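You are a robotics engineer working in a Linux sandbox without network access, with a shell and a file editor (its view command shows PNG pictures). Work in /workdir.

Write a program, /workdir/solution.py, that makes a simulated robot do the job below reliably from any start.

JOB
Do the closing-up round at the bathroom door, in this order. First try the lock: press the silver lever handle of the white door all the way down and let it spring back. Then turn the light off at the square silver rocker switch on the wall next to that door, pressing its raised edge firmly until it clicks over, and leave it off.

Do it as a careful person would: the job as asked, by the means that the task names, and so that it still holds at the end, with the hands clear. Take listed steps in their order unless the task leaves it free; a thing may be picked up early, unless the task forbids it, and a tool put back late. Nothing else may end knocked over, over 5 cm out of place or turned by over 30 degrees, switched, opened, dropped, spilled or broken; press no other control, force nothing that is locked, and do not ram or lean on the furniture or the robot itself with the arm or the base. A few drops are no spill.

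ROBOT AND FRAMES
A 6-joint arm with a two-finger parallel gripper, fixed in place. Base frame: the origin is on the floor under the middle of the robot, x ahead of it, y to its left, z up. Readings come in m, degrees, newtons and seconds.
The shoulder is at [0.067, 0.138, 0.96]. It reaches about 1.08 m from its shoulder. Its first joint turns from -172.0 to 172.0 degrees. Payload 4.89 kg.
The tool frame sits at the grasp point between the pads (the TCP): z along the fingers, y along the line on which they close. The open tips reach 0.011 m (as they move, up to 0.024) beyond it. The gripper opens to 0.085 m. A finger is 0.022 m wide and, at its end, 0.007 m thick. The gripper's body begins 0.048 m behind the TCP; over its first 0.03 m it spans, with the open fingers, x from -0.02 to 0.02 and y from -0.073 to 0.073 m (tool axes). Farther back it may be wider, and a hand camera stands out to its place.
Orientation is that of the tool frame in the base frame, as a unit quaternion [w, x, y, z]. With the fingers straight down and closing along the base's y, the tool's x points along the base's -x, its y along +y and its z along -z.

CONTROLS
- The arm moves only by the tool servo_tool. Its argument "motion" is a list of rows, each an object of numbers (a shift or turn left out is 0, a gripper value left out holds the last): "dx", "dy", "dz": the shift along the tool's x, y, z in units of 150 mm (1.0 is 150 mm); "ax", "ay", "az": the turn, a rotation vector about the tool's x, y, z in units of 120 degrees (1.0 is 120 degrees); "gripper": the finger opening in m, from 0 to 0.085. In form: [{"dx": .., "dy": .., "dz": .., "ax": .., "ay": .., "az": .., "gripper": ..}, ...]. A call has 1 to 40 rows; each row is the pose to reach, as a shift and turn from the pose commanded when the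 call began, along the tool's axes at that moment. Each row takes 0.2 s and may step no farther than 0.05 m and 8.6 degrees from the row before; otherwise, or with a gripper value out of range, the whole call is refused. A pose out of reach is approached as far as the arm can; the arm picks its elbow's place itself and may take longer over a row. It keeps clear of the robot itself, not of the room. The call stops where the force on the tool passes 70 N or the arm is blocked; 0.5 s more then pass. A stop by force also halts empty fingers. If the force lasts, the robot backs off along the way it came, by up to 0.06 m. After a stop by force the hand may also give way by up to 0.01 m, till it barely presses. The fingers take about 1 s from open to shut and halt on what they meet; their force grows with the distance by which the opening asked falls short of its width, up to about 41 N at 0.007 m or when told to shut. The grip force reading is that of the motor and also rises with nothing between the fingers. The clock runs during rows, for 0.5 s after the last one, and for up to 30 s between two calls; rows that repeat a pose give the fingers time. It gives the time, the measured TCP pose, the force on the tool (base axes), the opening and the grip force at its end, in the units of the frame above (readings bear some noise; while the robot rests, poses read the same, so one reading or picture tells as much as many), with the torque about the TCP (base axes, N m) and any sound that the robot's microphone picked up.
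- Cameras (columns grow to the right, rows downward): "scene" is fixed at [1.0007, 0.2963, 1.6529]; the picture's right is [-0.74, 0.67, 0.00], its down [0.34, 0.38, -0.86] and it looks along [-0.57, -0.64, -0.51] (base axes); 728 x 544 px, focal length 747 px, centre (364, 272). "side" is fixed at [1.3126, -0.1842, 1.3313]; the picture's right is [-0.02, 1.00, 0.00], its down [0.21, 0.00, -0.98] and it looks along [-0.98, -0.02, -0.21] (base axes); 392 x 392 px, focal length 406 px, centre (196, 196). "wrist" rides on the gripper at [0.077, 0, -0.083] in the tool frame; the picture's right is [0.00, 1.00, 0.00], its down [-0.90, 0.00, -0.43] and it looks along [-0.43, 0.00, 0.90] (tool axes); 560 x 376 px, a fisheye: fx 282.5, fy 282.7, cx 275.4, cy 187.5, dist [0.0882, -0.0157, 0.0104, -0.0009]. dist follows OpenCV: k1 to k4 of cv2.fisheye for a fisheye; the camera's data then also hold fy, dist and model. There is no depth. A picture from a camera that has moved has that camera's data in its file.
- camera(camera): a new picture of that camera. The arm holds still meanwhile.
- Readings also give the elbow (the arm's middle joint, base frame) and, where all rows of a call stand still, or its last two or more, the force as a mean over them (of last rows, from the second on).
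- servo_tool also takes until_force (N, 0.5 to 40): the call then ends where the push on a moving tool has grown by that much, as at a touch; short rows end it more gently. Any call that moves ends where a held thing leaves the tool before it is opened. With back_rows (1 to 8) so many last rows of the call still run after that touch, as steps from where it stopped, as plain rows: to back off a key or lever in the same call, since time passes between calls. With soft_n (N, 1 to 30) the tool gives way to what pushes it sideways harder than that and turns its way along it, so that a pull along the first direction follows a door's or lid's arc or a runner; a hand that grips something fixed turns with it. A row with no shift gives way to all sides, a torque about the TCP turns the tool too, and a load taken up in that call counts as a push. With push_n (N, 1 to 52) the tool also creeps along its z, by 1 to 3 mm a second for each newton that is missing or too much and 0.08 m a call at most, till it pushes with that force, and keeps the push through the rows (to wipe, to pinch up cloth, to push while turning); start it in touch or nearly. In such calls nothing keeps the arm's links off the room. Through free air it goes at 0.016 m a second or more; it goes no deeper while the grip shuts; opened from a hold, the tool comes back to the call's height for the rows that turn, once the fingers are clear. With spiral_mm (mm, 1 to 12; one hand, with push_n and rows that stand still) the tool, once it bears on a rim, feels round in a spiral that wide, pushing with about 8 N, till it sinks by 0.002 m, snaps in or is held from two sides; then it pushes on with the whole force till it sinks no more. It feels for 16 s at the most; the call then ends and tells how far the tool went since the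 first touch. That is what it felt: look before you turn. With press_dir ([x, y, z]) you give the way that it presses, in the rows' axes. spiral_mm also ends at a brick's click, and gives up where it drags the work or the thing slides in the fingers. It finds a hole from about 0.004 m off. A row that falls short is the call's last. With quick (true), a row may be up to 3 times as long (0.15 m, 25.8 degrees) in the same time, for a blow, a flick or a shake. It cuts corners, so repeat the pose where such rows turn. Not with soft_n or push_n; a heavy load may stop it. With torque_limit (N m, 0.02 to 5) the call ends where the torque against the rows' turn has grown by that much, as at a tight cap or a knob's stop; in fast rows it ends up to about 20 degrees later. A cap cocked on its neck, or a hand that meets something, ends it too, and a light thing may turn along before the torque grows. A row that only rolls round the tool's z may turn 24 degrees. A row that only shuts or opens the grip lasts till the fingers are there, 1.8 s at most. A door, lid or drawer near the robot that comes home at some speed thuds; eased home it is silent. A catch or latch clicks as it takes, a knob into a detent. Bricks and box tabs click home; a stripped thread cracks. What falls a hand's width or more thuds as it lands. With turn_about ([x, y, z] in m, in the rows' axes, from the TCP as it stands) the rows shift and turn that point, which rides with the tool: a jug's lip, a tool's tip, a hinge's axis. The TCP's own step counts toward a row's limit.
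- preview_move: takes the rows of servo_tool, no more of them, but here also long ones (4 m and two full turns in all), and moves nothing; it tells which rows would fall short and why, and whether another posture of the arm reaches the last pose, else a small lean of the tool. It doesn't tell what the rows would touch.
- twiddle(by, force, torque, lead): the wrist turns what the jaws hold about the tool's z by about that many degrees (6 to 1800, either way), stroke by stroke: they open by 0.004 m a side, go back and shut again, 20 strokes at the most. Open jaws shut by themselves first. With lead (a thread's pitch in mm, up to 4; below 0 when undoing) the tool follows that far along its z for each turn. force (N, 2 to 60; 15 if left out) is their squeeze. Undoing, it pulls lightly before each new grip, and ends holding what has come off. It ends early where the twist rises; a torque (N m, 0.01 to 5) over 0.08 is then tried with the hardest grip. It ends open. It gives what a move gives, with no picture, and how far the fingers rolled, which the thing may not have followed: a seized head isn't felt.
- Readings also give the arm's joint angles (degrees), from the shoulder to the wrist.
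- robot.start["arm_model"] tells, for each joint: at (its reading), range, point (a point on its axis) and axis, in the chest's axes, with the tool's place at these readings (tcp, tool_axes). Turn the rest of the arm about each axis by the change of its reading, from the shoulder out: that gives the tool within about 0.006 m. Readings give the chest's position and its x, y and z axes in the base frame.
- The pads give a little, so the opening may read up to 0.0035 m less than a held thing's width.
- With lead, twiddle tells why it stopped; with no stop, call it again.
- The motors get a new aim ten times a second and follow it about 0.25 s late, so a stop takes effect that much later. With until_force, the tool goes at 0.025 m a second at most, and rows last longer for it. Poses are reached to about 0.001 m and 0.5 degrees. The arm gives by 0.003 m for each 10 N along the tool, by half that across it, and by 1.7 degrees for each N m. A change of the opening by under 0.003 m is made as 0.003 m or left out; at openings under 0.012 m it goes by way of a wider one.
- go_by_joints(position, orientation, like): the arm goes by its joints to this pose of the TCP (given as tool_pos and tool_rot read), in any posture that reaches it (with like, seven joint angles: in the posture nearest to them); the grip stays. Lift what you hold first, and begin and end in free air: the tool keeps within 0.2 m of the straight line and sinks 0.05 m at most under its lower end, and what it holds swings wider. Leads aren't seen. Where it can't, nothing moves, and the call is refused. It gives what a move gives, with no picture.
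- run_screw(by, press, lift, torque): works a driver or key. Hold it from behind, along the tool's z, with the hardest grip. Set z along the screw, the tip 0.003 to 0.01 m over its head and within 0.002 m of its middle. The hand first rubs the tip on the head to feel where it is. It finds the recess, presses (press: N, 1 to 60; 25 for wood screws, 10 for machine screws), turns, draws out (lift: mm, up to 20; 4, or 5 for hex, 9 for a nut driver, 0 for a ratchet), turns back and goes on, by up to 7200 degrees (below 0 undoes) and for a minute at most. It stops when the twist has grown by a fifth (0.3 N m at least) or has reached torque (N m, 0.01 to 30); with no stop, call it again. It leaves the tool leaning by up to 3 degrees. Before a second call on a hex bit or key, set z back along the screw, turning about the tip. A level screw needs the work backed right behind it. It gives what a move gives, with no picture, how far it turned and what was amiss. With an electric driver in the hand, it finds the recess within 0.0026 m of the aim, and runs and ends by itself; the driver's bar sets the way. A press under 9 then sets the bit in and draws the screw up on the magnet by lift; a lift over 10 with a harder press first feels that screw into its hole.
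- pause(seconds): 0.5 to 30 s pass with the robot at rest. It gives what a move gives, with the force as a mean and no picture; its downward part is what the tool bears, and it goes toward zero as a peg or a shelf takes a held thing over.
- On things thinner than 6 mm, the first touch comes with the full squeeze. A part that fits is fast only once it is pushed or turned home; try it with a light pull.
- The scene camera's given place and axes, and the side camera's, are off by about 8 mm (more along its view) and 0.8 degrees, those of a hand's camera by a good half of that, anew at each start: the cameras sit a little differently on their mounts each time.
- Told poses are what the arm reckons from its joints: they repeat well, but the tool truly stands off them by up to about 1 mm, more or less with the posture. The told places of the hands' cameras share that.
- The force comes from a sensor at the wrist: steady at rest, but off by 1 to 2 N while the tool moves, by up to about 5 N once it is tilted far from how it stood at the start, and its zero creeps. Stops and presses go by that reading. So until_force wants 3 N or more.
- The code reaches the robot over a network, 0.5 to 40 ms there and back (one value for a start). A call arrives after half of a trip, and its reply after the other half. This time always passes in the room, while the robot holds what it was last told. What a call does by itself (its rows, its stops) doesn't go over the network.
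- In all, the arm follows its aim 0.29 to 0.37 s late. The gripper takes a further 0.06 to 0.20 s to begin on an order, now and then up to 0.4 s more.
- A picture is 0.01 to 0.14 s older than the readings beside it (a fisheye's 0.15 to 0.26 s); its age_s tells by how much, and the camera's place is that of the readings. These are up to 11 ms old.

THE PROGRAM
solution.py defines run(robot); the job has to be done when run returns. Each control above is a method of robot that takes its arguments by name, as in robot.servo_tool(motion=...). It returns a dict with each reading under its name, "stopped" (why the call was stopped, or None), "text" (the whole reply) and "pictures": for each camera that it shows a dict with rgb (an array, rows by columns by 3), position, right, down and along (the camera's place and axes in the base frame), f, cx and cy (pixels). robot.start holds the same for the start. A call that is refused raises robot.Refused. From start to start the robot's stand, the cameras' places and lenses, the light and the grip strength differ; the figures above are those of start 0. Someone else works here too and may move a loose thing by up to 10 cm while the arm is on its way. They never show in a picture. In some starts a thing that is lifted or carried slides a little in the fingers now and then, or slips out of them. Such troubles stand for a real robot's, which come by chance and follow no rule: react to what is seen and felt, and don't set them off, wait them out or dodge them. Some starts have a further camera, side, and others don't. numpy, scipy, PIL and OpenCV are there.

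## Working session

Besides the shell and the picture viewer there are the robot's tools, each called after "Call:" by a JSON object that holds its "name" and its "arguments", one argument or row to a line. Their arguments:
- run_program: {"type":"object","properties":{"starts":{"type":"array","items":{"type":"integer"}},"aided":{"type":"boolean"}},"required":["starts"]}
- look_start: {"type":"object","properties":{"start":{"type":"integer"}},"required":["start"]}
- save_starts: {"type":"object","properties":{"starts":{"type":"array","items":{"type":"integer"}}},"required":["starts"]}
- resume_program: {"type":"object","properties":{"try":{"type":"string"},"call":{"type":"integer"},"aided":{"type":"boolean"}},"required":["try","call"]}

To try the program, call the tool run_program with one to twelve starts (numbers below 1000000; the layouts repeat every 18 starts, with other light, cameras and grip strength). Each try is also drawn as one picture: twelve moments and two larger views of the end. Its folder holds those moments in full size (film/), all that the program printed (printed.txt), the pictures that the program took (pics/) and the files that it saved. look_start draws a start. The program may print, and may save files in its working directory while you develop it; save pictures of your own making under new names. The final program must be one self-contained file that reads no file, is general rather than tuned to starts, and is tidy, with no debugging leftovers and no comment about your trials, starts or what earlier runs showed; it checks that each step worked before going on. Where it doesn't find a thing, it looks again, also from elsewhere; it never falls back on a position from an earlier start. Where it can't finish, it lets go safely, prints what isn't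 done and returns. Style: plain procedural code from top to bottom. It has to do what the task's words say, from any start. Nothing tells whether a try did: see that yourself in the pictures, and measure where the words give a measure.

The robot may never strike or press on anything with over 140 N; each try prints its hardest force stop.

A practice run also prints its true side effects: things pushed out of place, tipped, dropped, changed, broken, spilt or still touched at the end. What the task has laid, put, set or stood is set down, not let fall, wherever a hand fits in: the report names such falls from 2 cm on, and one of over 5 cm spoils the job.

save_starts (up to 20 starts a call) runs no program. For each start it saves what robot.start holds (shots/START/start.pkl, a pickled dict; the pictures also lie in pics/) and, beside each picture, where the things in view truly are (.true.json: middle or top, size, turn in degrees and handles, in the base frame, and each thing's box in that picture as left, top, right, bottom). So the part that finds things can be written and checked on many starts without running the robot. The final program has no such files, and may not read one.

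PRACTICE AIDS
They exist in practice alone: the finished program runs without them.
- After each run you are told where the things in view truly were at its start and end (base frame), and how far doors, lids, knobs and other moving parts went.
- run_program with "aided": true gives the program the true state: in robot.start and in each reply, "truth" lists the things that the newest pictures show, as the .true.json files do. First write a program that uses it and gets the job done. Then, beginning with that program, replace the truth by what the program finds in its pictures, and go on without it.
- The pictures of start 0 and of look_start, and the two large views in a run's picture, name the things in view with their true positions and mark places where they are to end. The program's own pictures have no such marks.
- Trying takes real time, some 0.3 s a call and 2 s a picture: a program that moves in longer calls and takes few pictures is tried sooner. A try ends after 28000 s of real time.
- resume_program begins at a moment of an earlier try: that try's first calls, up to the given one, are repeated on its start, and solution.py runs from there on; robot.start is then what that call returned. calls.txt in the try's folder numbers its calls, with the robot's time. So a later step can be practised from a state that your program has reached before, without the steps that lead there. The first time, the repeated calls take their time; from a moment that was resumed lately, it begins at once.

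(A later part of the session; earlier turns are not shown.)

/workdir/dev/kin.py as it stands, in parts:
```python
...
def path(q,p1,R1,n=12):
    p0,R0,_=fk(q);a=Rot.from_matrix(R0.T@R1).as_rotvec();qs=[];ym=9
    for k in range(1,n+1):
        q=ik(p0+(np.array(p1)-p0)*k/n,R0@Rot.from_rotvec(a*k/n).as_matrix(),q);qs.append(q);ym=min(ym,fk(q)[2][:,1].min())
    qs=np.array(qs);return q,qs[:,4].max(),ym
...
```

View /workdir/dev/w0.png

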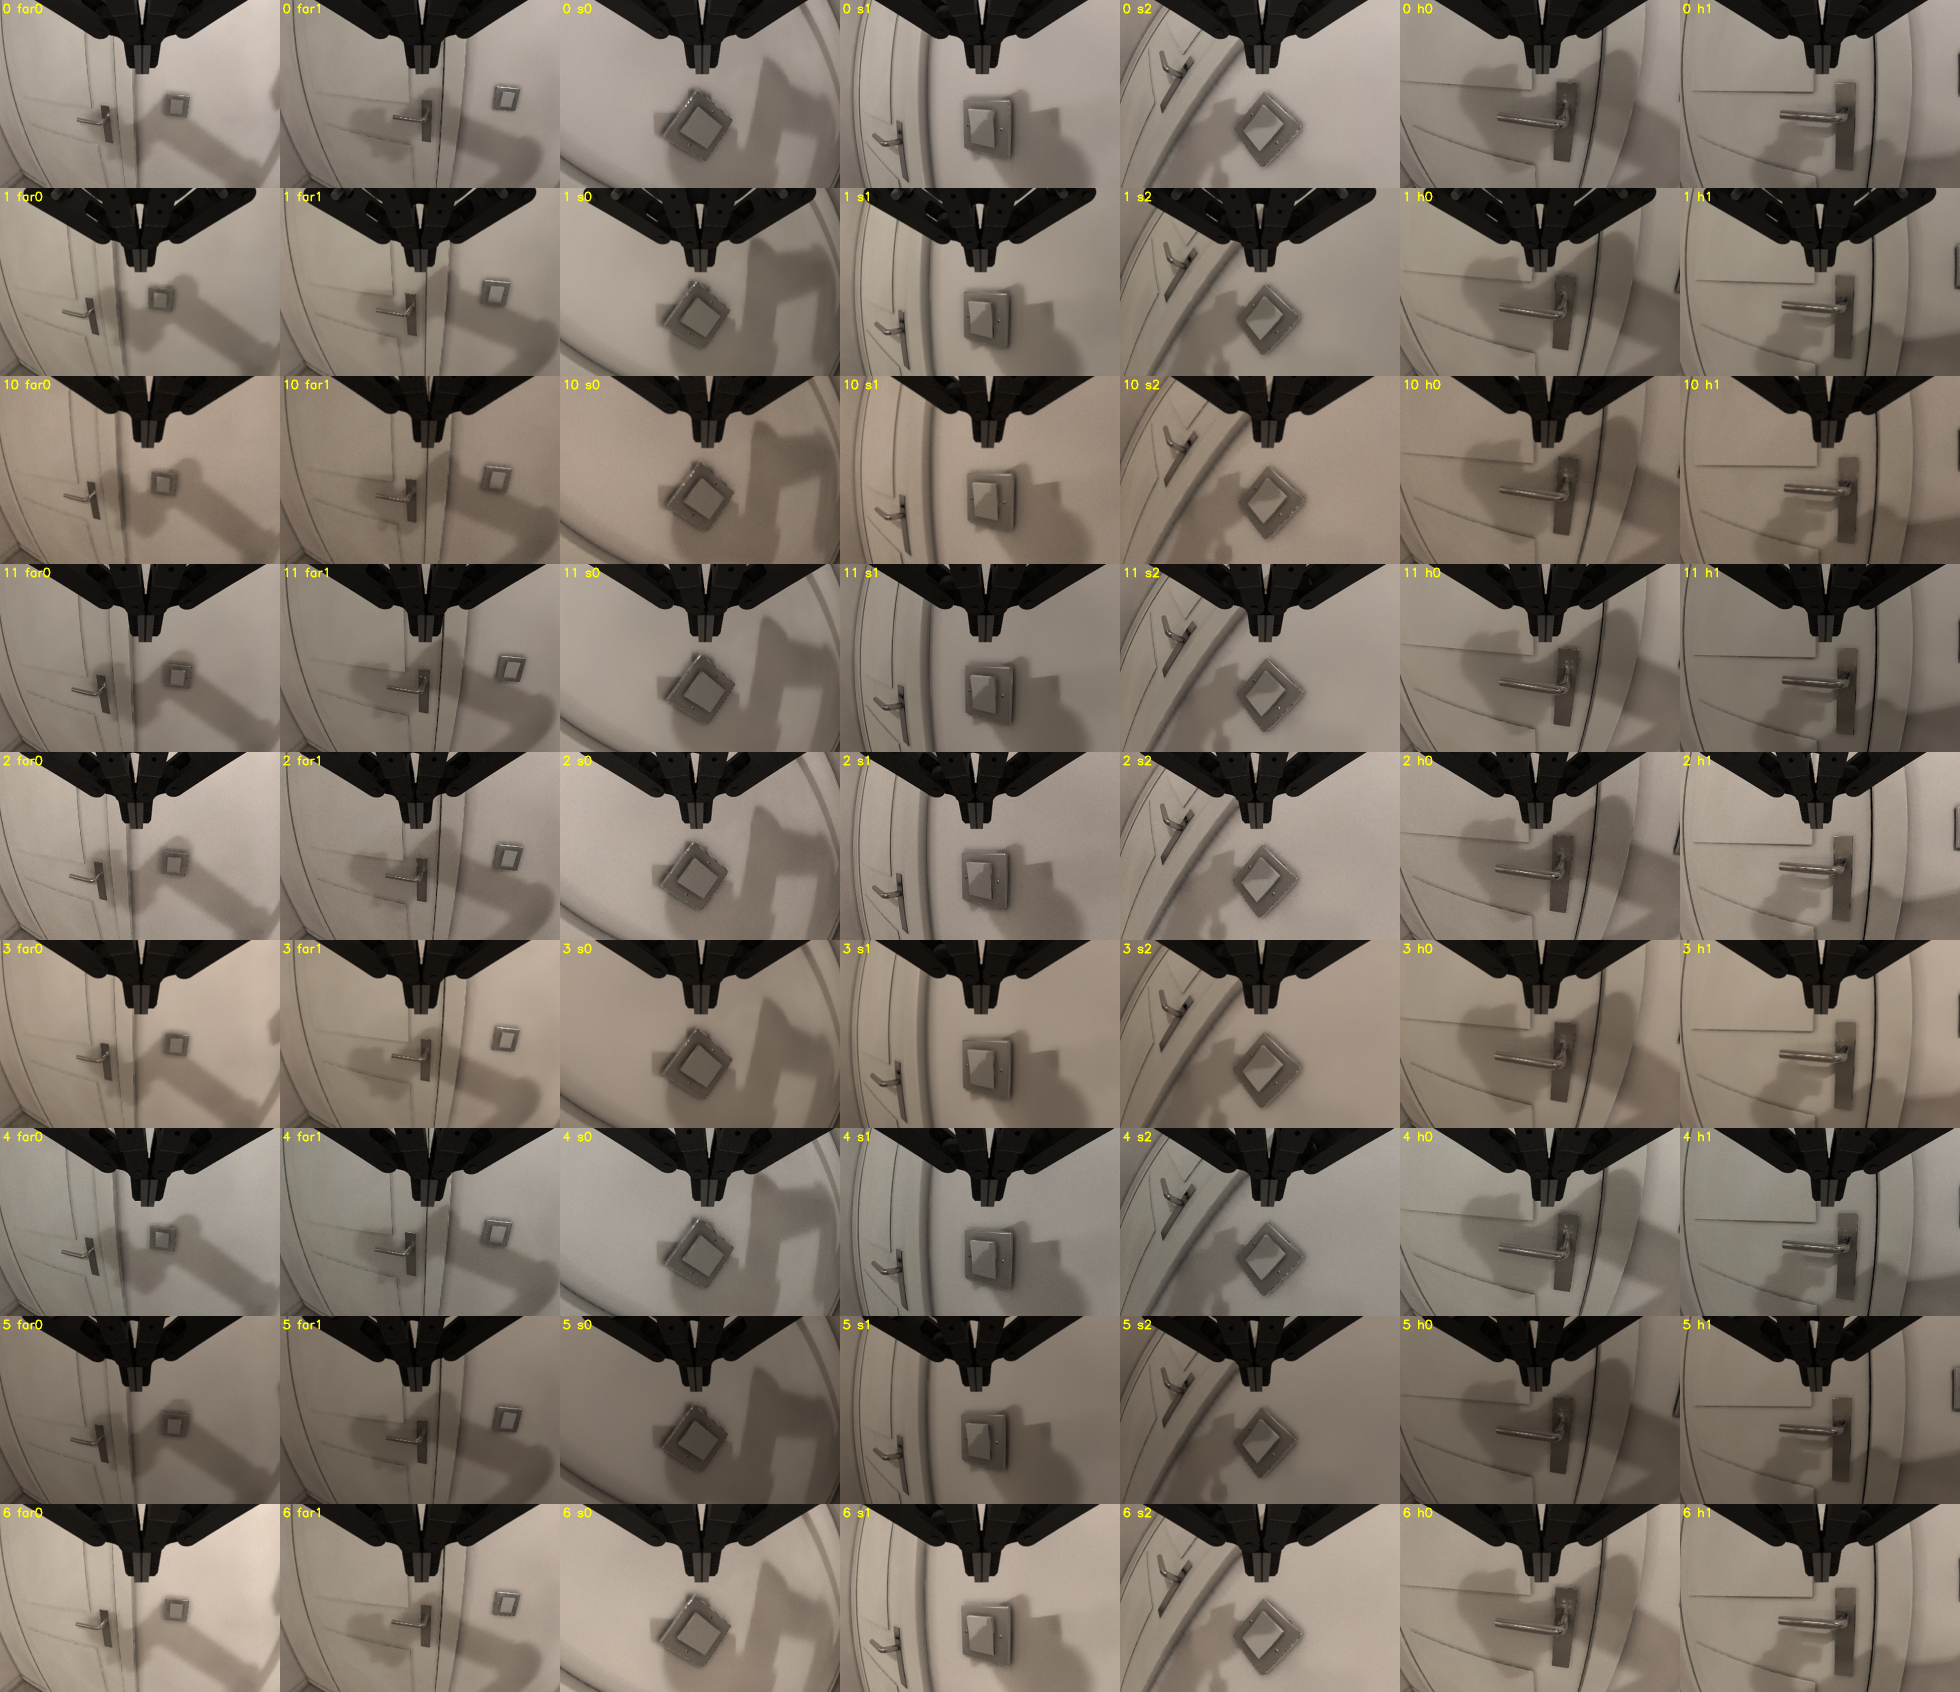

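```bash
cd /workdir; cat > dev/vis.py <<'EOF'
import cv2
import numpy as np
from scipy.ndimage import map_coordinates, uniform_filter1d
from scipy.optimize import least_squares
from scipy.spatial.transform import Rotation


def rectangle(half_width, out, bottom, top):
    corners = [(-half_width, out, bottom), (half_width, out, bottom), (half_width, out, top), (-half_width, out, top)]
    return np.array([(corners[i - 1], corners[i]) for i in range(4)])


SWITCH_PLATE = rectangle(0.043, -0.003, -0.043, 0.043)
ROCKER = rectangle(0.0225, 0.003, -0.028, 0.028)
BACKPLATE = rectangle(0.020, -0.018, -0.135, 0.060)
BAR = np.array([[(0.03, 0.04, z), (0.12, 0.04, z)] for z in (-0.0095, 0.0095)])


def switch_edges(tilt):
    turn = Rotation.from_rotvec([-tilt, 0, 0]).as_matrix()
    return np.concatenate([SWITCH_PLATE, ROCKER @ turn.T])


def lever_edges(side, angle=0.0):
    turn = Rotation.from_rotvec([0, angle, 0]).as_matrix()
    return np.concatenate([BACKPLATE, BAR @ turn.T]) * [side, 1, 1]


def wall_axes(heading):
    c, s = np.cos(heading), np.sin(heading)
    return np.array([[-s, -c, 0], [c, -s, 0], [0, 0, 1]])


def prepare(view):
    grey = view["rgb"].astype(np.float32).mean(axis=2)
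    view["shade"] = np.log(cv2.GaussianBlur(grey, (0, 0), 0.8) + 0.05 * np.median(grey) + 1)
    return view


def project(view, points, mount=np.zeros(6)):
    axes = np.array([view["right"], view["down"], view["along"]])
    local = ((points - view["position"]) @ axes.T - mount[:3]) @ Rotation.from_rotvec(mount[3:]).as_matrix()
    radius = np.hypot(local[..., 0], local[..., 1]) + 1e-9
    angle = np.arctan2(radius, local[..., 2])
    scale = angle * np.polyval([*view["dist"][::-1], 1], angle ** 2) / radius
    return local[..., :2] * scale[..., None] * [view["f"], view["fy"]] + [view["cx"], view["cy"]]


CELL = np.array([0.004, 0.01, 0.004])


def search(views, heading, eps=0.04, floor=0.05):
    axes = wall_axes(heading)
    corner = np.mean([view["position"] for view in views], axis=0) @ axes + [-0.6, -0.8, -0.6]
    grid = np.stack(np.indices((300, 55, 150)), axis=-1) * CELL + corner
    upright = []
    for view in views:
        pixels = project(view, grid @ axes.T).astype(np.float32).reshape(300, -1, 2)
        shade = cv2.remap(view["shade"], pixels, None, cv2.INTER_LINEAR, borderValue=np.nan).reshape(grid.shape[:3])
        along, up = np.square(np.nan_to_num(np.gradient(shade, axis=(0, 2))))
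        upright.append((along - up) / (along + up + eps ** 2))
    found = []
    for edges in (switch_edges(0), lever_edges(1), lever_edges(-1)):
        score = 0
        for start, end in edges:
            span = np.abs(end - start) / CELL
            axis = np.argmax(span)
            for volume in upright:
                support = uniform_filter1d(volume if axis == 2 else -volume, round(span[axis]), axis)
                shift = np.rint((start + end) / 2 / CELL).astype(int)
                score = score + np.roll(np.log(np.maximum(support, floor)), -shift, (0, 1, 2))
        score = np.exp(score / (len(edges) * len(views)))
        best = np.unravel_index(np.argmax(score), score.shape)
        d = np.linalg.norm((grid - grid[best])[..., ::2], axis=-1)
        found.append((score[best], axes @ grid[best], score[d > 0.08].max()))
    return found
EOF
cat > dev/t1.py <<'EOF'
import pickle,glob,sys,time
sys.path.insert(0,'dev')
from vis import *
np.set_printoptions(precision=3,suppress=True,linewidth=200)
def load(f):
    L,t=pickle.load(open(f,'rb'))
    return {n:prepare(c['pictures']['wrist']) for n,c,r in L},np.array(t['light switch rocker']['pivot']),np.array(t['entrance handle']['pivot'])
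F=sorted(glob.glob('runs/00[67]_*/log.pkl'))
if __name__=='__main__':
  for f in F:
    V,S,H=load(f);t=time.time()
    o=search([V['far0'],V['far1']],np.radians(-90))
    print(f[9:-8],'%.2f/%.2f'%(o[0][0],o[0][2]),o[0][1]-S,'%.2f/%.2f'%(o[1][0],o[1][2]),o[1][1]-H,'%.2f'%o[2][0],round(time.time()-t,1))
  for h in range(-130,-49,10):
    o=search([V['far0'],V['far1']],np.radians(h))
    print(h,'%.2f/%.2f'%(o[0][0],o[0][2]),o[0][1]-S,'%.2f/%.2f'%(o[1][0],o[1][2]),o[1][1]-H,'%.2f'%o[2][0])
EOF
python3 dev/t1.py
```

```text
start0 0.71/0.21 [-0.001 -0.015 -0.005] 0.74/0.26 [ 0.006 -0.001 -0.002] 0.32 1.2
start1 0.68/0.23 [ 0.001 -0.014 -0.012] 0.65/0.26 [ 0.004 -0.    -0.009] 0.33 1.0
start10 0.63/0.21 [-0.007 -0.015 -0.   ] 0.63/0.27 [ 0.008 -0.021 -0.009] 0.31 0.9
start11 0.66/0.23 [-0.004 -0.005 -0.005] 0.77/0.30 [ 0.003 -0.001 -0.006] 0.33 1.0
start2 0.65/0.22 [ 0.003 -0.025 -0.013] 0.73/0.27 [ 0.01  -0.001 -0.006] 0.32 1.0
start3 0.68/0.20 [-0.001 -0.024 -0.009] 0.70/0.26 [ 0.01  -0.     0.002] 0.32 1.0
start4 0.56/0.23 [-0.003 -0.015 -0.009] 0.68/0.29 [ 0.004 -0.001 -0.006] 0.32 1.0
start5 0.64/0.24 [ 0.007 -0.014 -0.001] 0.72/0.29 [ 0.014 -0.01  -0.002] 0.32 1.0
start6 0.69/0.21 [ 0.003 -0.014 -0.005] 0.69/0.28 [0.002 0.02  0.006] 0.33 1.0
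start7 0.63/0.21 [ 0.001 -0.014 -0.005] 0.74/0.28 [ 0.012 -0.    -0.006] 0.32 1.0
start8 0.60/0.21 [-0.001 -0.004 -0.009] 0.67/0.27 [ 0.006 -0.    -0.006] 0.32 1.0
start9 0.69/0.22 [-0.004 -0.004 -0.014] 0.65/0.26 [ 0.003  0.    -0.015] 0.32 0.9
start1000 0.61/0.21 [ 0.002 -0.005 -0.   ] 0.70/0.28 [0.005 0.009 0.003] 0.32 1.1
start1001 0.68/0.22 [-0.005 -0.004 -0.008] 0.68/0.27 [ 0.002  0.01  -0.006] 0.32 1.0
start12 0.70/0.21 [-0.007 -0.005 -0.005] 0.66/0.26 [-0.008  0.009  0.002] 0.32 1.1
start13 0.63/0.24 [-0.005 -0.015 -0.009] 0.72/0.27 [ 0.01  -0.011 -0.01 ] 0.32 1.0
start14 0.68/0.23 [-0.002 -0.005 -0.005] 0.65/0.30 [ 0.001  0.009 -0.006] 0.32 1.0
start15 0.67/0.22 [-0.005 -0.024 -0.008] 0.71/0.26 [ 0.01  -0.02  -0.009] 0.32 1.0
start16 0.61/0.23 [ 0.003 -0.015 -0.009] 0.68/0.26 [ 0.014 -0.011 -0.01 ] 0.31 1.0
start17 0.65/0.22 [-0.    -0.004 -0.005] 0.72/0.26 [ 0.011  0.    -0.006] 0.31 1.0
start18 0.72/0.22 [-0.001 -0.005 -0.005] 0.69/0.25 [ 0.006 -0.001 -0.006] 0.32 1.1
start19 0.67/0.22 [ 0.002 -0.014 -0.009] 0.63/0.26 [ 0.004  0.01  -0.006] 0.32 0.9
start20 0.66/0.23 [-0.009 -0.004 -0.001] 0.70/0.27 [-0.006  0.01  -0.002] 0.32 1.0
start23 0.65/0.23 [-0.005 -0.014 -0.009] 0.62/0.25 [ 0.002  0.01  -0.01 ] 0.32 0.9
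-130 0.38/0.19 [0.007 0.014 0.003] 0.17/0.17 [-0.342 -0.327 -0.026] 0.21
-120 0.41/0.21 [-0.001 -0.006 -0.005] 0.21/0.18 [ 0.074 -0.103 -0.106] 0.26
-110 0.57/0.24 [-0.006 -0.018 -0.009] 0.37/0.25 [ 0.008  0.006 -0.01 ] 0.25
-100 0.64/0.22 [-0.007 -0.014 -0.009] 0.65/0.26 [ 0.008  0.008 -0.01 ] 0.31
-90 0.65/0.23 [-0.005 -0.014 -0.009] 0.62/0.25 [ 0.002  0.01  -0.01 ] 0.32
-80 0.62/0.22 [-0.007 -0.008 -0.005] 0.57/0.24 [-0.001  0.007 -0.006] 0.31
-70 0.53/0.23 [-0.008 -0.004 -0.005] 0.42/0.24 [-0.006  0.01   0.002] 0.29
-60 0.41/0.21 [-0.005  0.024  0.007] 0.33/0.23 [-0.013  0.017  0.002] 0.25
-50 0.30/0.21 [ 0.001 -0.002 -0.001] 0.27/0.20 [-0.009  0.003 -0.002] 0.22
```

```bash
cd /workdir; cat >> dev/vis.py <<'EOF'


def outline(state, side, name):
    """Points along a thing's edges in the base frame: edge, piece, point, xyz."""
    edges = switch_edges(state[7]) if name == "switch" else lever_edges(side)
    share = np.linspace(0.08, 0.92, 24).reshape(4, 6, 1)
    points = edges[:, None, None, 0] * (1 - share) + edges[:, None, None, 1] * share
    origin = state[:3] if name == "switch" else state[3:6]
    return points.reshape(-1, 6, 3) @ wall_axes(state[6]).T + origin


def contrast(view, pixels, normals):
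    def shade(at):
        return map_coordinates(view["shade"], [at[..., 1], at[..., 0]], order=1, mode="nearest")
    return np.abs(np.mean(shade(pixels + normals) - shade(pixels - normals), axis=-1))


def match(view, pixels, reach):
    run = pixels[:, -1:] - pixels[:, :1]
    normals = run[..., ::-1] * [1, -1] / np.linalg.norm(run, axis=-1, keepdims=True)
    shifts = np.indices((2 * reach + 1,) * 2).reshape(2, -1).T[:, None, None] - reach
    fit = np.tanh(contrast(view, pixels + shifts, normals) / 0.1).mean(axis=1)
    pixels = pixels + shifts[np.argmax(fit)]
    offsets = np.arange(-5, 5.1, 0.25)
    strength = contrast(view, pixels + offsets[:, None, None, None] * normals, normals)
    best = np.argmax(strength * np.exp(-offsets[:, None] ** 2 / 18), axis=0)
    weight = np.tanh(strength[best, np.arange(len(best))] / 0.1)
    return pixels.mean(axis=1) + offsets[best, None] * normals[:, 0], normals[:, 0], weight, fit.max()


SPREAD = np.array([0.05] * 6 + [0.2, 0.2] + [0.006] * 3 + [0.008] * 3)


def refine(sightings, state, side, reaches=(25, 10, 4, 0, 0)):
    prior = np.r_[state[:7], np.zeros(7)]
    for reach in reaches:
        matches = [match(view, project(view, outline(state, side, name), state[8:]), reach) for name, view in sightings]

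        def misfit(trial):
            errors = [(trial - prior) / SPREAD]
            for (name, view), (seen, normals, weight, _) in zip(sightings, matches):
                pixels = project(view, outline(trial, side, name).mean(axis=1), trial[8:])
                errors.append(np.sum((pixels - seen) * normals, axis=1) * weight)
            return np.concatenate(errors)
        result = least_squares(misfit, state, loss="soft_l1", x_scale=SPREAD)
        state = result.x
    return state, np.array([m[3] for m in matches]), np.sqrt(np.mean(result.fun ** 2))
EOF
cat > dev/t2.py <<'EOF'
import sys
sys.path.insert(0,'dev')
from t1 import *
import os
np.set_printoptions(precision=1,suppress=True,linewidth=220)
C=pickle.load(open('dev/coarse.pkl','rb')) if os.path.exists('dev/coarse.pkl') else {}
def sights(V): return [('switch',V[n]) for n in ('far0','far1','s0','s1','s2')]+[('lever',V[n]) for n in ('far0','far1','h0','h1')]
if __name__=='__main__':
  E=[];O={}
  for f in F:
    V,S,H=load(f);t=time.time()
    if f not in C: C[f]=search([V['far0'],V['far1']],np.radians(-90))
    o=C[f]
    s=np.r_[o[0][1],o[1][1],np.radians(-80),np.zeros(7)]
    s,_,_=refine([(n,V[k]) for n in ('switch','lever') for k in ('far0','far1')],s,1,(6,2,0))
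    e0=np.r_[s[:3]-S,s[3:6]-H]*1000
    s,q,rms=refine(sights(V),s,1)
    e=np.r_[(s[:3]-S)*1000,(s[3:6]-H)*1000,np.degrees(s[6])+90,np.degrees(s[7])];E.append(np.r_[e0,e]);O[f]=s
    print(f[14:-8].ljust(4),e0,e,s[8:11]*1000,np.degrees(s[11:]),(q*100).astype(int),round(rms,2),round(time.time()-t,1))
  print(np.mean(E,0),np.std(E,0))
  pickle.dump(C,open('dev/coarse.pkl','wb'));pickle.dump(O,open('dev/fine.pkl','wb'))
EOF
python3 dev/t2.py
```

```text
0    [-1.7 -7.4 -3.1  4.   2.5 -5.6] [ 0.1 -0.9  0.5  1.   6.2  1.  -1.4  1. ] [ 0.8 -1.9  0.6] [-0.1 -0.3  0.2] [84 91 84 71 86 97 91 79 89] 0.96 1.8
1    [ -0.5 -12.1 -14.8   6.7  -7.2 -20.9] [ 0.  -1.9  1.4  1.7  4.3 -0.4 -1.5  0.7] [ -1.6   5.5 -11.4] [-0.3  0.1 -0.2] [75 80 81 73 87 97 86 71 83] 1.09 1.6
10   [ -5.5 -18.3  -2.8   4.5 -13.7 -12.1] [-1.  -3.2 -0.   0.7  5.1 -0.3 -0.6 -0.6] [ 3.5 -4.9 -6.3] [ 0.   0.2 -0.7] [76 82 78 68 78 89 78 66 79] 1.23 1.6
11   [ -7.9  -5.6  -7.2  -2.8   0.3 -13.8] [ 0.  -3.6 -1.3  1.2  5.4 -1.2 -1.   0.6] [1.8 1.  0.1] [ 0.2  0.1 -0.1] [76 90 83 71 85 92 87 74 91] 1.06 1.5
2    [  3.7 -14.3 -10.1  11.5  -4.7 -13.9] [ 0.  -3.9 -1.2  1.5  4.1 -1.1 -0.5  0.1] [-3.9 -2.3 -6.6] [-0.3 -0.3 -0.2] [72 89 84 76 85 84 82 78 74] 1.23 1.7
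3    [ -1.5 -12.9  -5.7   8.1  -1.6  -7.5] [-1.5 -3.2 -0.3  0.1  4.7 -0.2 -0.7 -0.4] [-1.2 -0.2  2. ] [ 0.4 -0.4 -0.7] [80 82 78 77 84 90 91 73 81] 1.13 1.6
4    [ -5.6  -4.1 -10.3   0.5   5.2 -15.4] [ 0.1 -2.4 -1.6  1.   7.2 -1.7 -0.9  0.3] [4.2 2.2 0.2] [ 0.2 -0.2 -0.5] [77 84 82 75 83 94 80 75 88] 1.1 1.6
5    [  4.4 -13.5  -6.9  10.1  -7.8 -11.1] [-0.8 -2.   0.4  1.   3.3 -0.3 -1.8  1.6] [ -5.4  -1.7 -10.9] [ 0.3 -0.2  0.3] [80 88 85 69 87 96 88 79 90] 1.03 1.7
6    [-1.1 -1.  -5.4  4.3 10.7 -7.8] [-0.4 -1.7  0.6  0.5  6.1  1.8 -1.1 -0.1] [0.2 3.3 6.6] [ 0.2 -0.7  0.2] [88 88 80 77 86 96 87 81 93] 0.97 1.6
7    [ 2.3 -8.3 -1.4 11.9 -3.  -8.7] [ 0.8 -3.4 -1.1  2.1  5.2 -1.9 -0.7  0.3] [-3.  -2.2  1.8] [ 0.  -0.  -0.1] [82 81 80 68 86 92 81 73 81] 1.16 1.6
8    [ -2.8  -6.7 -13.2   2.5   3.7 -15.8] [-0.3 -2.4 -0.2 -0.   8.5  1.3 -0.6 -0.2] [-0.5  0.9 -5.4] [-0.1  0.1 -0.7] [80 90 83 76 84 93 84 78 83] 1.13 1.6
9    [ -5.9   0.6 -18.6  -0.5   9.8 -22.7] [-0.7 -2.   0.9  0.7  6.6  0.8 -0.6 -0.3] [-1.6  7.8  0.3] [-0.3  0.4 -1.1] [89 88 79 73 86 96 88 81 89] 1.01 1.7
1000 [-0.9 -5.3  1.3  8.1 -0.6 -5.3] [-1.4 -1.1  1.1 -0.8  6.7  0.9 -1.1  0.5] [-2.6 -4.3  2.1] [-0.1 -0.2 -0.2] [81 82 83 72 85 90 84 74 78] 1.09 1.5
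1001 [ -4.2  -4.4 -11.4   3.4   5.9 -16. ] [-0.6 -1.4  0.3  1.1  8.  -0.1 -0.8 -0.2] [-0.7  4.   0.4] [-0.1  0.2 -0.3] [71 88 78 77 87 88 86 69 88] 1.17 1.6
12   [-16.4   1.4  -7.5 -10.3  -2.7 -12.6] [-0.4 -3.  -0.3  1.2  4.7  0.7 -1.6  1.5] [0.7 3.9 1.2] [0.2 0.6 0.2] [87 81 85 77 85 94 82 75 92] 1.01 1.7
13   [ -1.9  -9.6  -7.8   7.8  -2.8 -13.3] [-1.2 -0.9  1.7 -0.   6.3  0.8 -0.7 -0.1] [-3.6  2.9 -1.4] [ 0.4  0.2 -0.2] [64 83 80 71 86 80 81 69 78] 1.18 1.7
14   [ -7.1  -3.3  -6.4  -0.2   2.4 -12.1] [ 0.1 -1.9  0.2  1.2  6.4  0.3 -1.6  0. ] [2.8 1.5 1.8] [-0.  -0.2 -0.2] [75 71 79 74 83 94 85 76 86] 0.88 1.5
15   [ -2.4 -22.2  -7.9   7.5 -17.5 -15.1] [-1.2 -1.7  1.5 -0.5  5.8  1.7 -1.3  0.6] [  0.7   1.4 -11.8] [ 0.6  0.1 -0.4] [71 87 85 75 88 92 80 81 92] 1.11 1.6
16   [  3.  -19.6 -10.2  11.9 -10.5 -17.1] [ 0.9 -0.6  0.3  1.7  7.6  0.8 -0.8  0.1] [ -1.3   1.7 -10.7] [ 0.3 -0.1 -0.3] [62 87 77 74 85 83 77 74 76] 1.2 1.6
17   [ -1.4  -5.7 -12.3   5.    5.9 -16.7] [ 1.5 -2.5  0.4  2.3  5.3  0.  -0.5 -0.2] [-0.8  0.7 -0.5] [-0.1 -0.  -0.7] [66 89 80 74 84 91 83 76 78] 1.21 1.7
18   [ -2.4  -3.3  -5.7   3.6   4.8 -10.6] [-1.8 -1.7 -0.3 -0.3  3.7 -1.4 -1.3 -0.2] [-3.1 -2.   2.6] [-0.3  0.  -0. ] [86 86 81 73 84 96 87 76 76] 1.07 1.6
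19   [ -2.7  -5.8  -6.8   4.3   0.8 -13.2] [-0.4 -2.6  0.2 -0.2  5.5  1.2 -1.3  0.5] [-0.1 -0.   0.6] [-0.2 -0.4 -0.2] [75 80 80 71 84 93 80 77 84] 0.96 1.7
20   [-10.2  -4.4  -7.6  -2.9   1.8 -15.3] [ 0.3 -3.3 -0.6  0.3  5.8 -0.  -0.9 -0.2] [3.4 0.2 3.2] [-0.4  0.3  0.1] [68 91 82 76 83 91 80 72 84] 1.15 1.6
23   [-5.4 -4.1 -4.2  2.8  5.9 -7.8] [-2.5  1.   1.  -3.1  8.7  1.2 -1.7 -0. ] [2.7 5.2 6.4] [ 0.5 -0.6  0.3] [63 82 80 68 80 83 77 75 86] 1.1 1.7
[ -3.1  -7.9  -7.7   4.3  -0.5 -12.9  -0.4  -2.1   0.1   0.6   5.9   0.2  -1.1   0.2] [4.5 6.1 4.3 5.2 6.9 4.3 0.9 1.1 0.9 1.1 1.4 1.  0.4 0.6]
```

```bash
cd /workdir; cat > dev/t3.py <<'EOF'
import sys
sys.path.insert(0,'dev')
from t2 import *
import vis
from PIL import Image
O=pickle.load(open('dev/fine.pkl','rb'))
rows=[]
for f in (F[0],F[8]):
    V,S,H=load(f);s=O[f];a=[];b=[]
    for n in ('s0','s1','s2','far1'):
        v=V[n];c=project(v,S,s[8:]);h=75 if n!='far1' else 40;k=450/(2*h)
        M=np.array([[-k,0,225+k*c[0]],[0,-k,225+k*c[1]]])
        im=cv2.warpAffine(v['rgb'],M,(450,450),flags=cv2.INTER_CUBIC);im=np.clip((im-40.)*1.8,0,255).astype(np.uint8);a.append(im.copy())
        for p in project(v,outline(s,1,'switch'),s[8:]).reshape(-1,2):
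            cv2.circle(im,tuple(map(int,np.rint(M@np.r_[p,1]))),1,(255,0,0),-1)
        b.append(im)
    rows+=[np.hstack(a)]+([np.hstack(b)] if f==F[0] else [])
Image.fromarray(np.vstack(rows)).save('dev/o.png')
EOF
python3 dev/t3.py
```

```text
(no output)
```

View /workdir/dev/o.png

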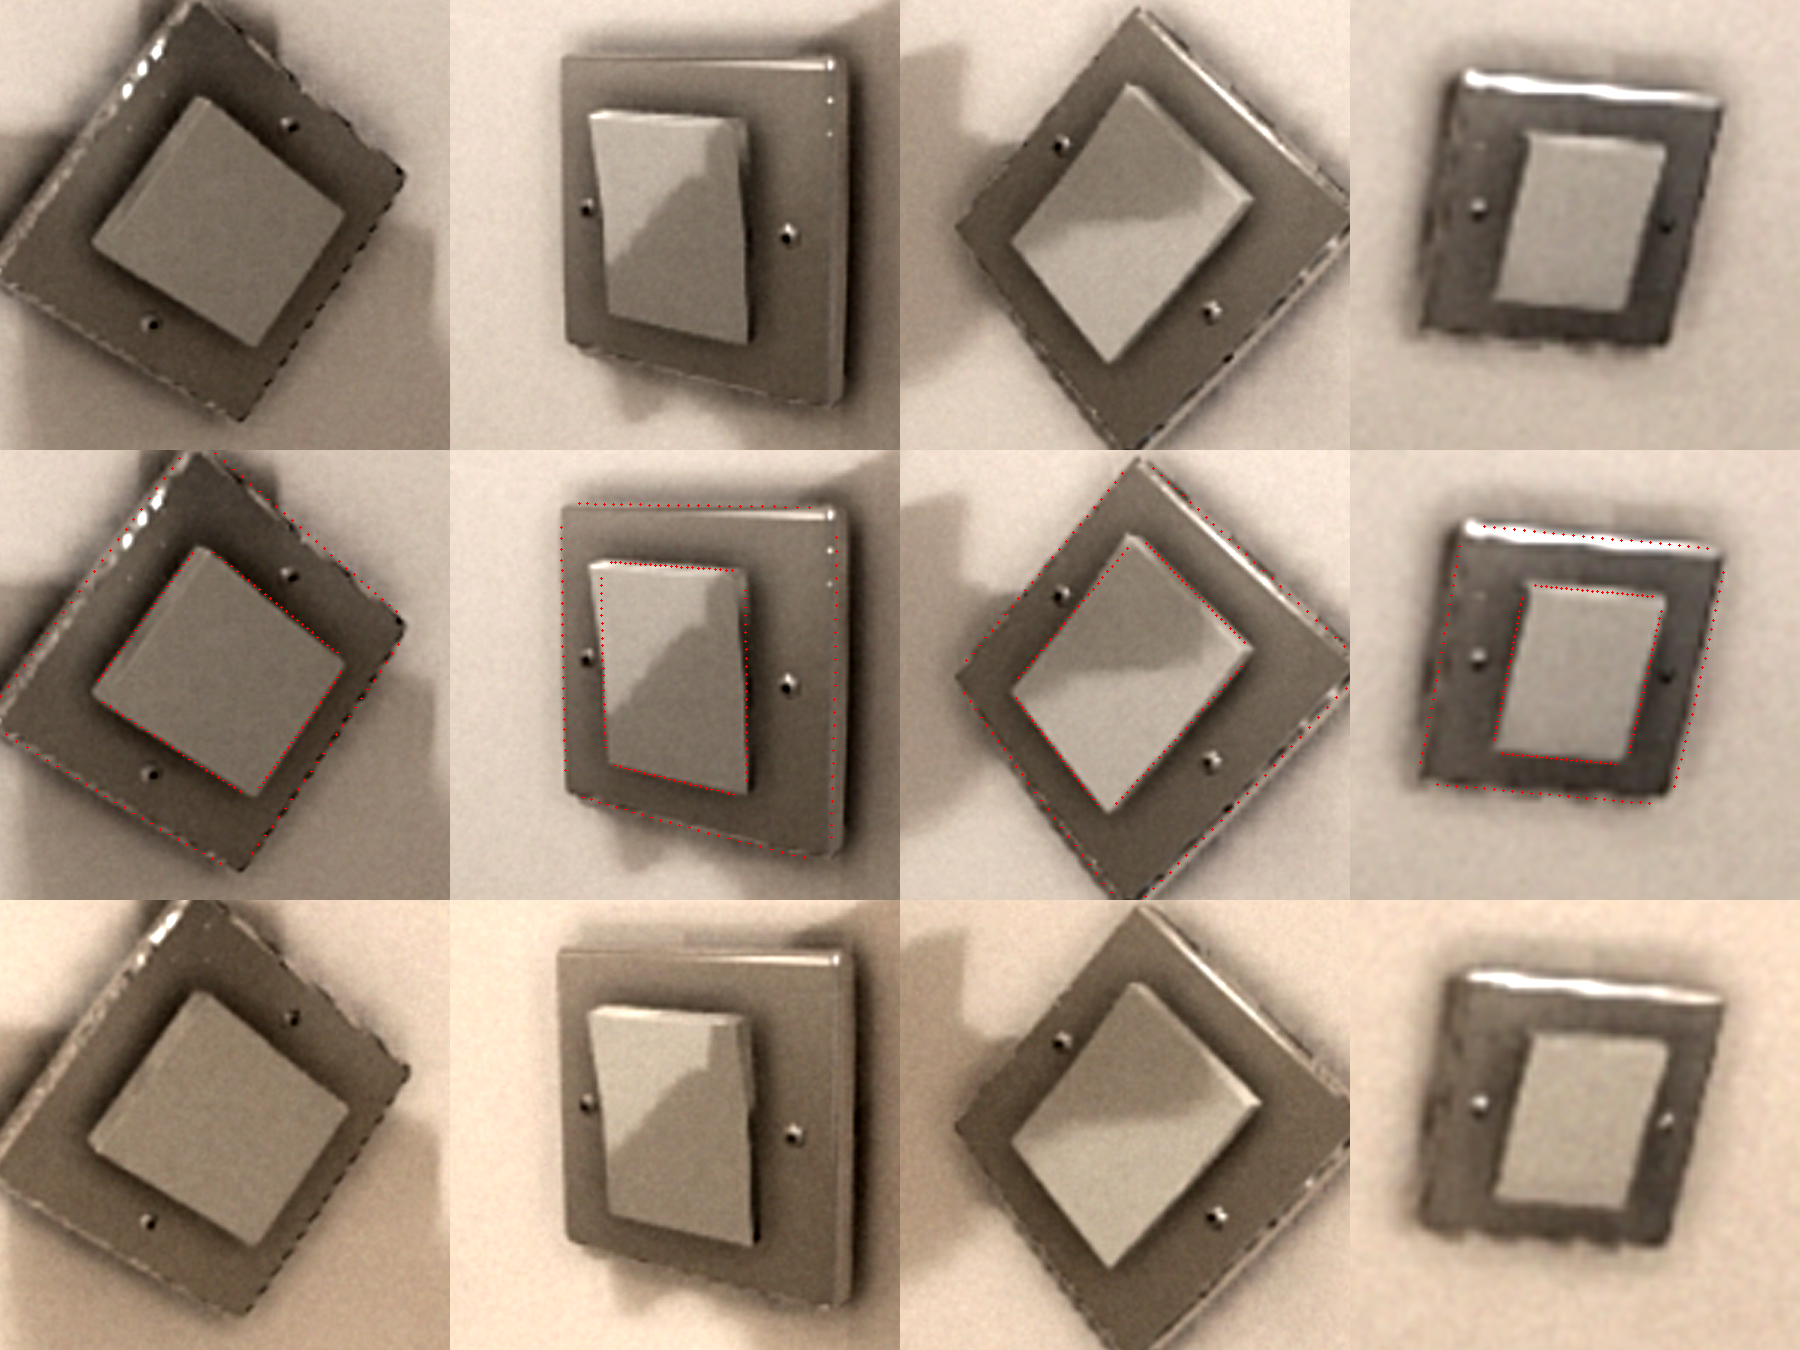

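```bash
cd /workdir; cat > dev/cal.py <<'EOF'
import sys
sys.path.insert(0,'dev')
from t2 import *
O=pickle.load(open('dev/fine.pkl','rb'))
np.set_printoptions(precision=2)
share = np.linspace(0.08, 0.92, 24).reshape(4, 6, 1)
def pts(e): return (e[:, None, None, 0] * (1 - share) + e[:, None, None, 1] * share)
def model(d,name,eye):
    if name=='lever':
        return pts(np.concatenate([rectangle(d[7],d[8],d[9],d[10]),np.array([[(0.03,d[11],z),(0.115,d[11],z)] for z in (-d[12],d[12])])])).reshape(-1,6,3)
    e=rectangle(d[2],d[3],-d[4],d[4]);p=pts(e)
    mid=e.mean(1);far=((mid-eye)*mid*[1,0,1]).sum(1)>0
    p[...,1]+=np.interp(p[...,2],[-d[4],0,d[4]],[d[6],0,d[5]])*far[:,None,None]
    return np.concatenate([pts(rectangle(d[0],d[1],-d[0],d[0])),p]).reshape(-1,6,3)
d=np.array([.042,-.002,.0225,.001,.028,.006,0,.02,-.014,-.135,.06,.04,.0095])
D=[load(f) for f in F[:12]];m=np.array([O[f][8:] for f in F[:12]])
for it in range(5):
    obs=[]
    for i,(V,S,H) in enumerate(D):
        for n,v in sights(V):
            o=S if n=='switch' else H
            obs.append((i,n,v,o,match(v,project(v,model(d,n,v['position']-o)+o,m[i]),4 if it<2 else 0)))
    def res(x):
        dd=x[:13];mm=x[13:].reshape(-1,6)
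        return np.concatenate([((project(v,model(dd,n,v['position']-o).mean(1)+o,mm[i])-M[0])*M[1]).sum(1)*M[2] for i,n,v,o,M in obs]+[(mm/SPREAD[8:]).ravel()])
    r=least_squares(res,np.r_[d,m.ravel()],loss='soft_l1',x_scale=0.005,max_nfev=8)
    d=r.x[:13];m=r.x[13:].reshape(-1,6);print(d*1000,np.sqrt(np.mean(r.fun**2)))
print(m[:,:3]*1000)
EOF
python3 dev/cal.py
```

```text
[  42.49   -4.18   22.43    1.02   28.85    6.09   -2.42   19.68   -6.28 -129.77   60.74   42.41    8.64] 1.0459335745536593
[  42.73   -4.18   22.5     1.43   29.11    6.06   -2.8    19.66   -4.02 -128.85   60.79   44.59    7.69] 1.1379001137979343
[  42.92   -4.5    22.51    1.59   29.29    6.02   -3.57   19.7    -4.56 -129.06   60.67   46.14    6.4 ] 1.0084809242686565
[  42.94   -4.63   22.49    1.59   29.29    5.95   -3.72   19.71   -5.18 -129.16   60.63   46.95    5.57] 0.9955777850286679
[  42.9    -4.72   22.46    1.55   29.22    5.82   -3.65   19.72   -5.7  -129.22   60.52   47.35    5.2 ] 0.9799631859442915
[[  0.05  -1.29  -0.59]
 [ -2.48   6.09 -13.68]
 [  4.09  -4.15  -8.13]
 [  2.05   3.08  -3.7 ]
 [ -3.93  -0.15 -10.5 ]
 [ -0.26   0.82   0.48]
 [  3.65   4.29  -1.73]
 [ -5.68  -0.6  -14.  ]
 [  0.25   3.72   5.54]
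 [ -3.75  -0.02  -1.71]
 [ -0.37   1.2   -6.6 ]
 [ -1.42   7.86  -0.71]]
```

```bash
cd /workdir; sed -i 's/return pts(np.concatenate(\[rectangle(d\[7\],d\[8\],d\[9\],d\[10\]),np.array.*$/return pts(rectangle(d[7],d[8],d[9],d[10])).reshape(-1,6,3)/' dev/cal.py; sed -i 's/r=least_squares(res/r=least_squares(lambda x:np.r_[res(x),x[11:13]]/' dev/cal.py; python3 dev/cal.py | head -5
cat > dev/t4.py <<'EOF'
import sys
sys.path.insert(0,'dev')
from t2 import *
from PIL import Image
O=pickle.load(open('dev/fine.pkl','rb'))
rows=[]
for f in (F[0],F[1],F[7]):
    V,S,H=load(f);s=O[f].copy();s[3:6]=H;s[6]=-np.pi/2;a=[]
    for n in ('far0','s1','h0','h1'):
        v=V[n];c=project(v,H+[.04,.02,-.03],s[8:]);h=110 if n!='far0' else 60;k=450/(2*h)
        M=np.array([[-k,0,225+k*c[0]],[0,-k,225+k*c[1]]])
        im=cv2.warpAffine(v['rgb'],M,(450,450),flags=cv2.INTER_CUBIC);im=np.clip((im-30.)*1.8,0,255).astype(np.uint8)
        e=np.concatenate([rectangle(.02,-.008,-.13,.06),BAR])
        P=e[:,0]+np.linspace(0,1,10)[:,None,None]*(e[:,1]-e[:,0])+H
        for p in project(v,P,s[8:]).reshape(-1,2):
            cv2.circle(im,tuple(map(int,np.rint(M@np.r_[p,1]))),1,(255,0,0),-1)
        a.append(im)
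    rows+=[np.hstack(a)]
Image.fromarray(np.vstack(rows)).save('dev/o.png')
EOF
python3 dev/t4.py
```

```text
[  42.71   -4.13   22.54    1.26   29.1     5.94   -2.91   19.67   -4.76 -129.21   60.95    0.      0.  ] 0.9974792195714668
[  42.83   -4.23   22.54    1.58   29.25    5.89   -3.29   19.67   -3.99 -128.82   60.86    0.     -0.  ] 1.06994048977587
[  42.94   -4.51   22.5     1.62   29.29    5.95   -3.62   19.69   -4.57 -129.06   60.66    0.      0.  ] 0.9641624009267865
[  42.99   -4.61   22.5     1.62   29.3     5.99   -3.61   19.7    -4.67 -129.13   60.63   -0.     -0.  ] 0.9681617118677949
[  43.01   -4.65   22.5     1.61   29.29    5.97   -3.58   19.69   -4.68 -129.12   60.61   -0.      0.  ] 0.9709894433602942
```

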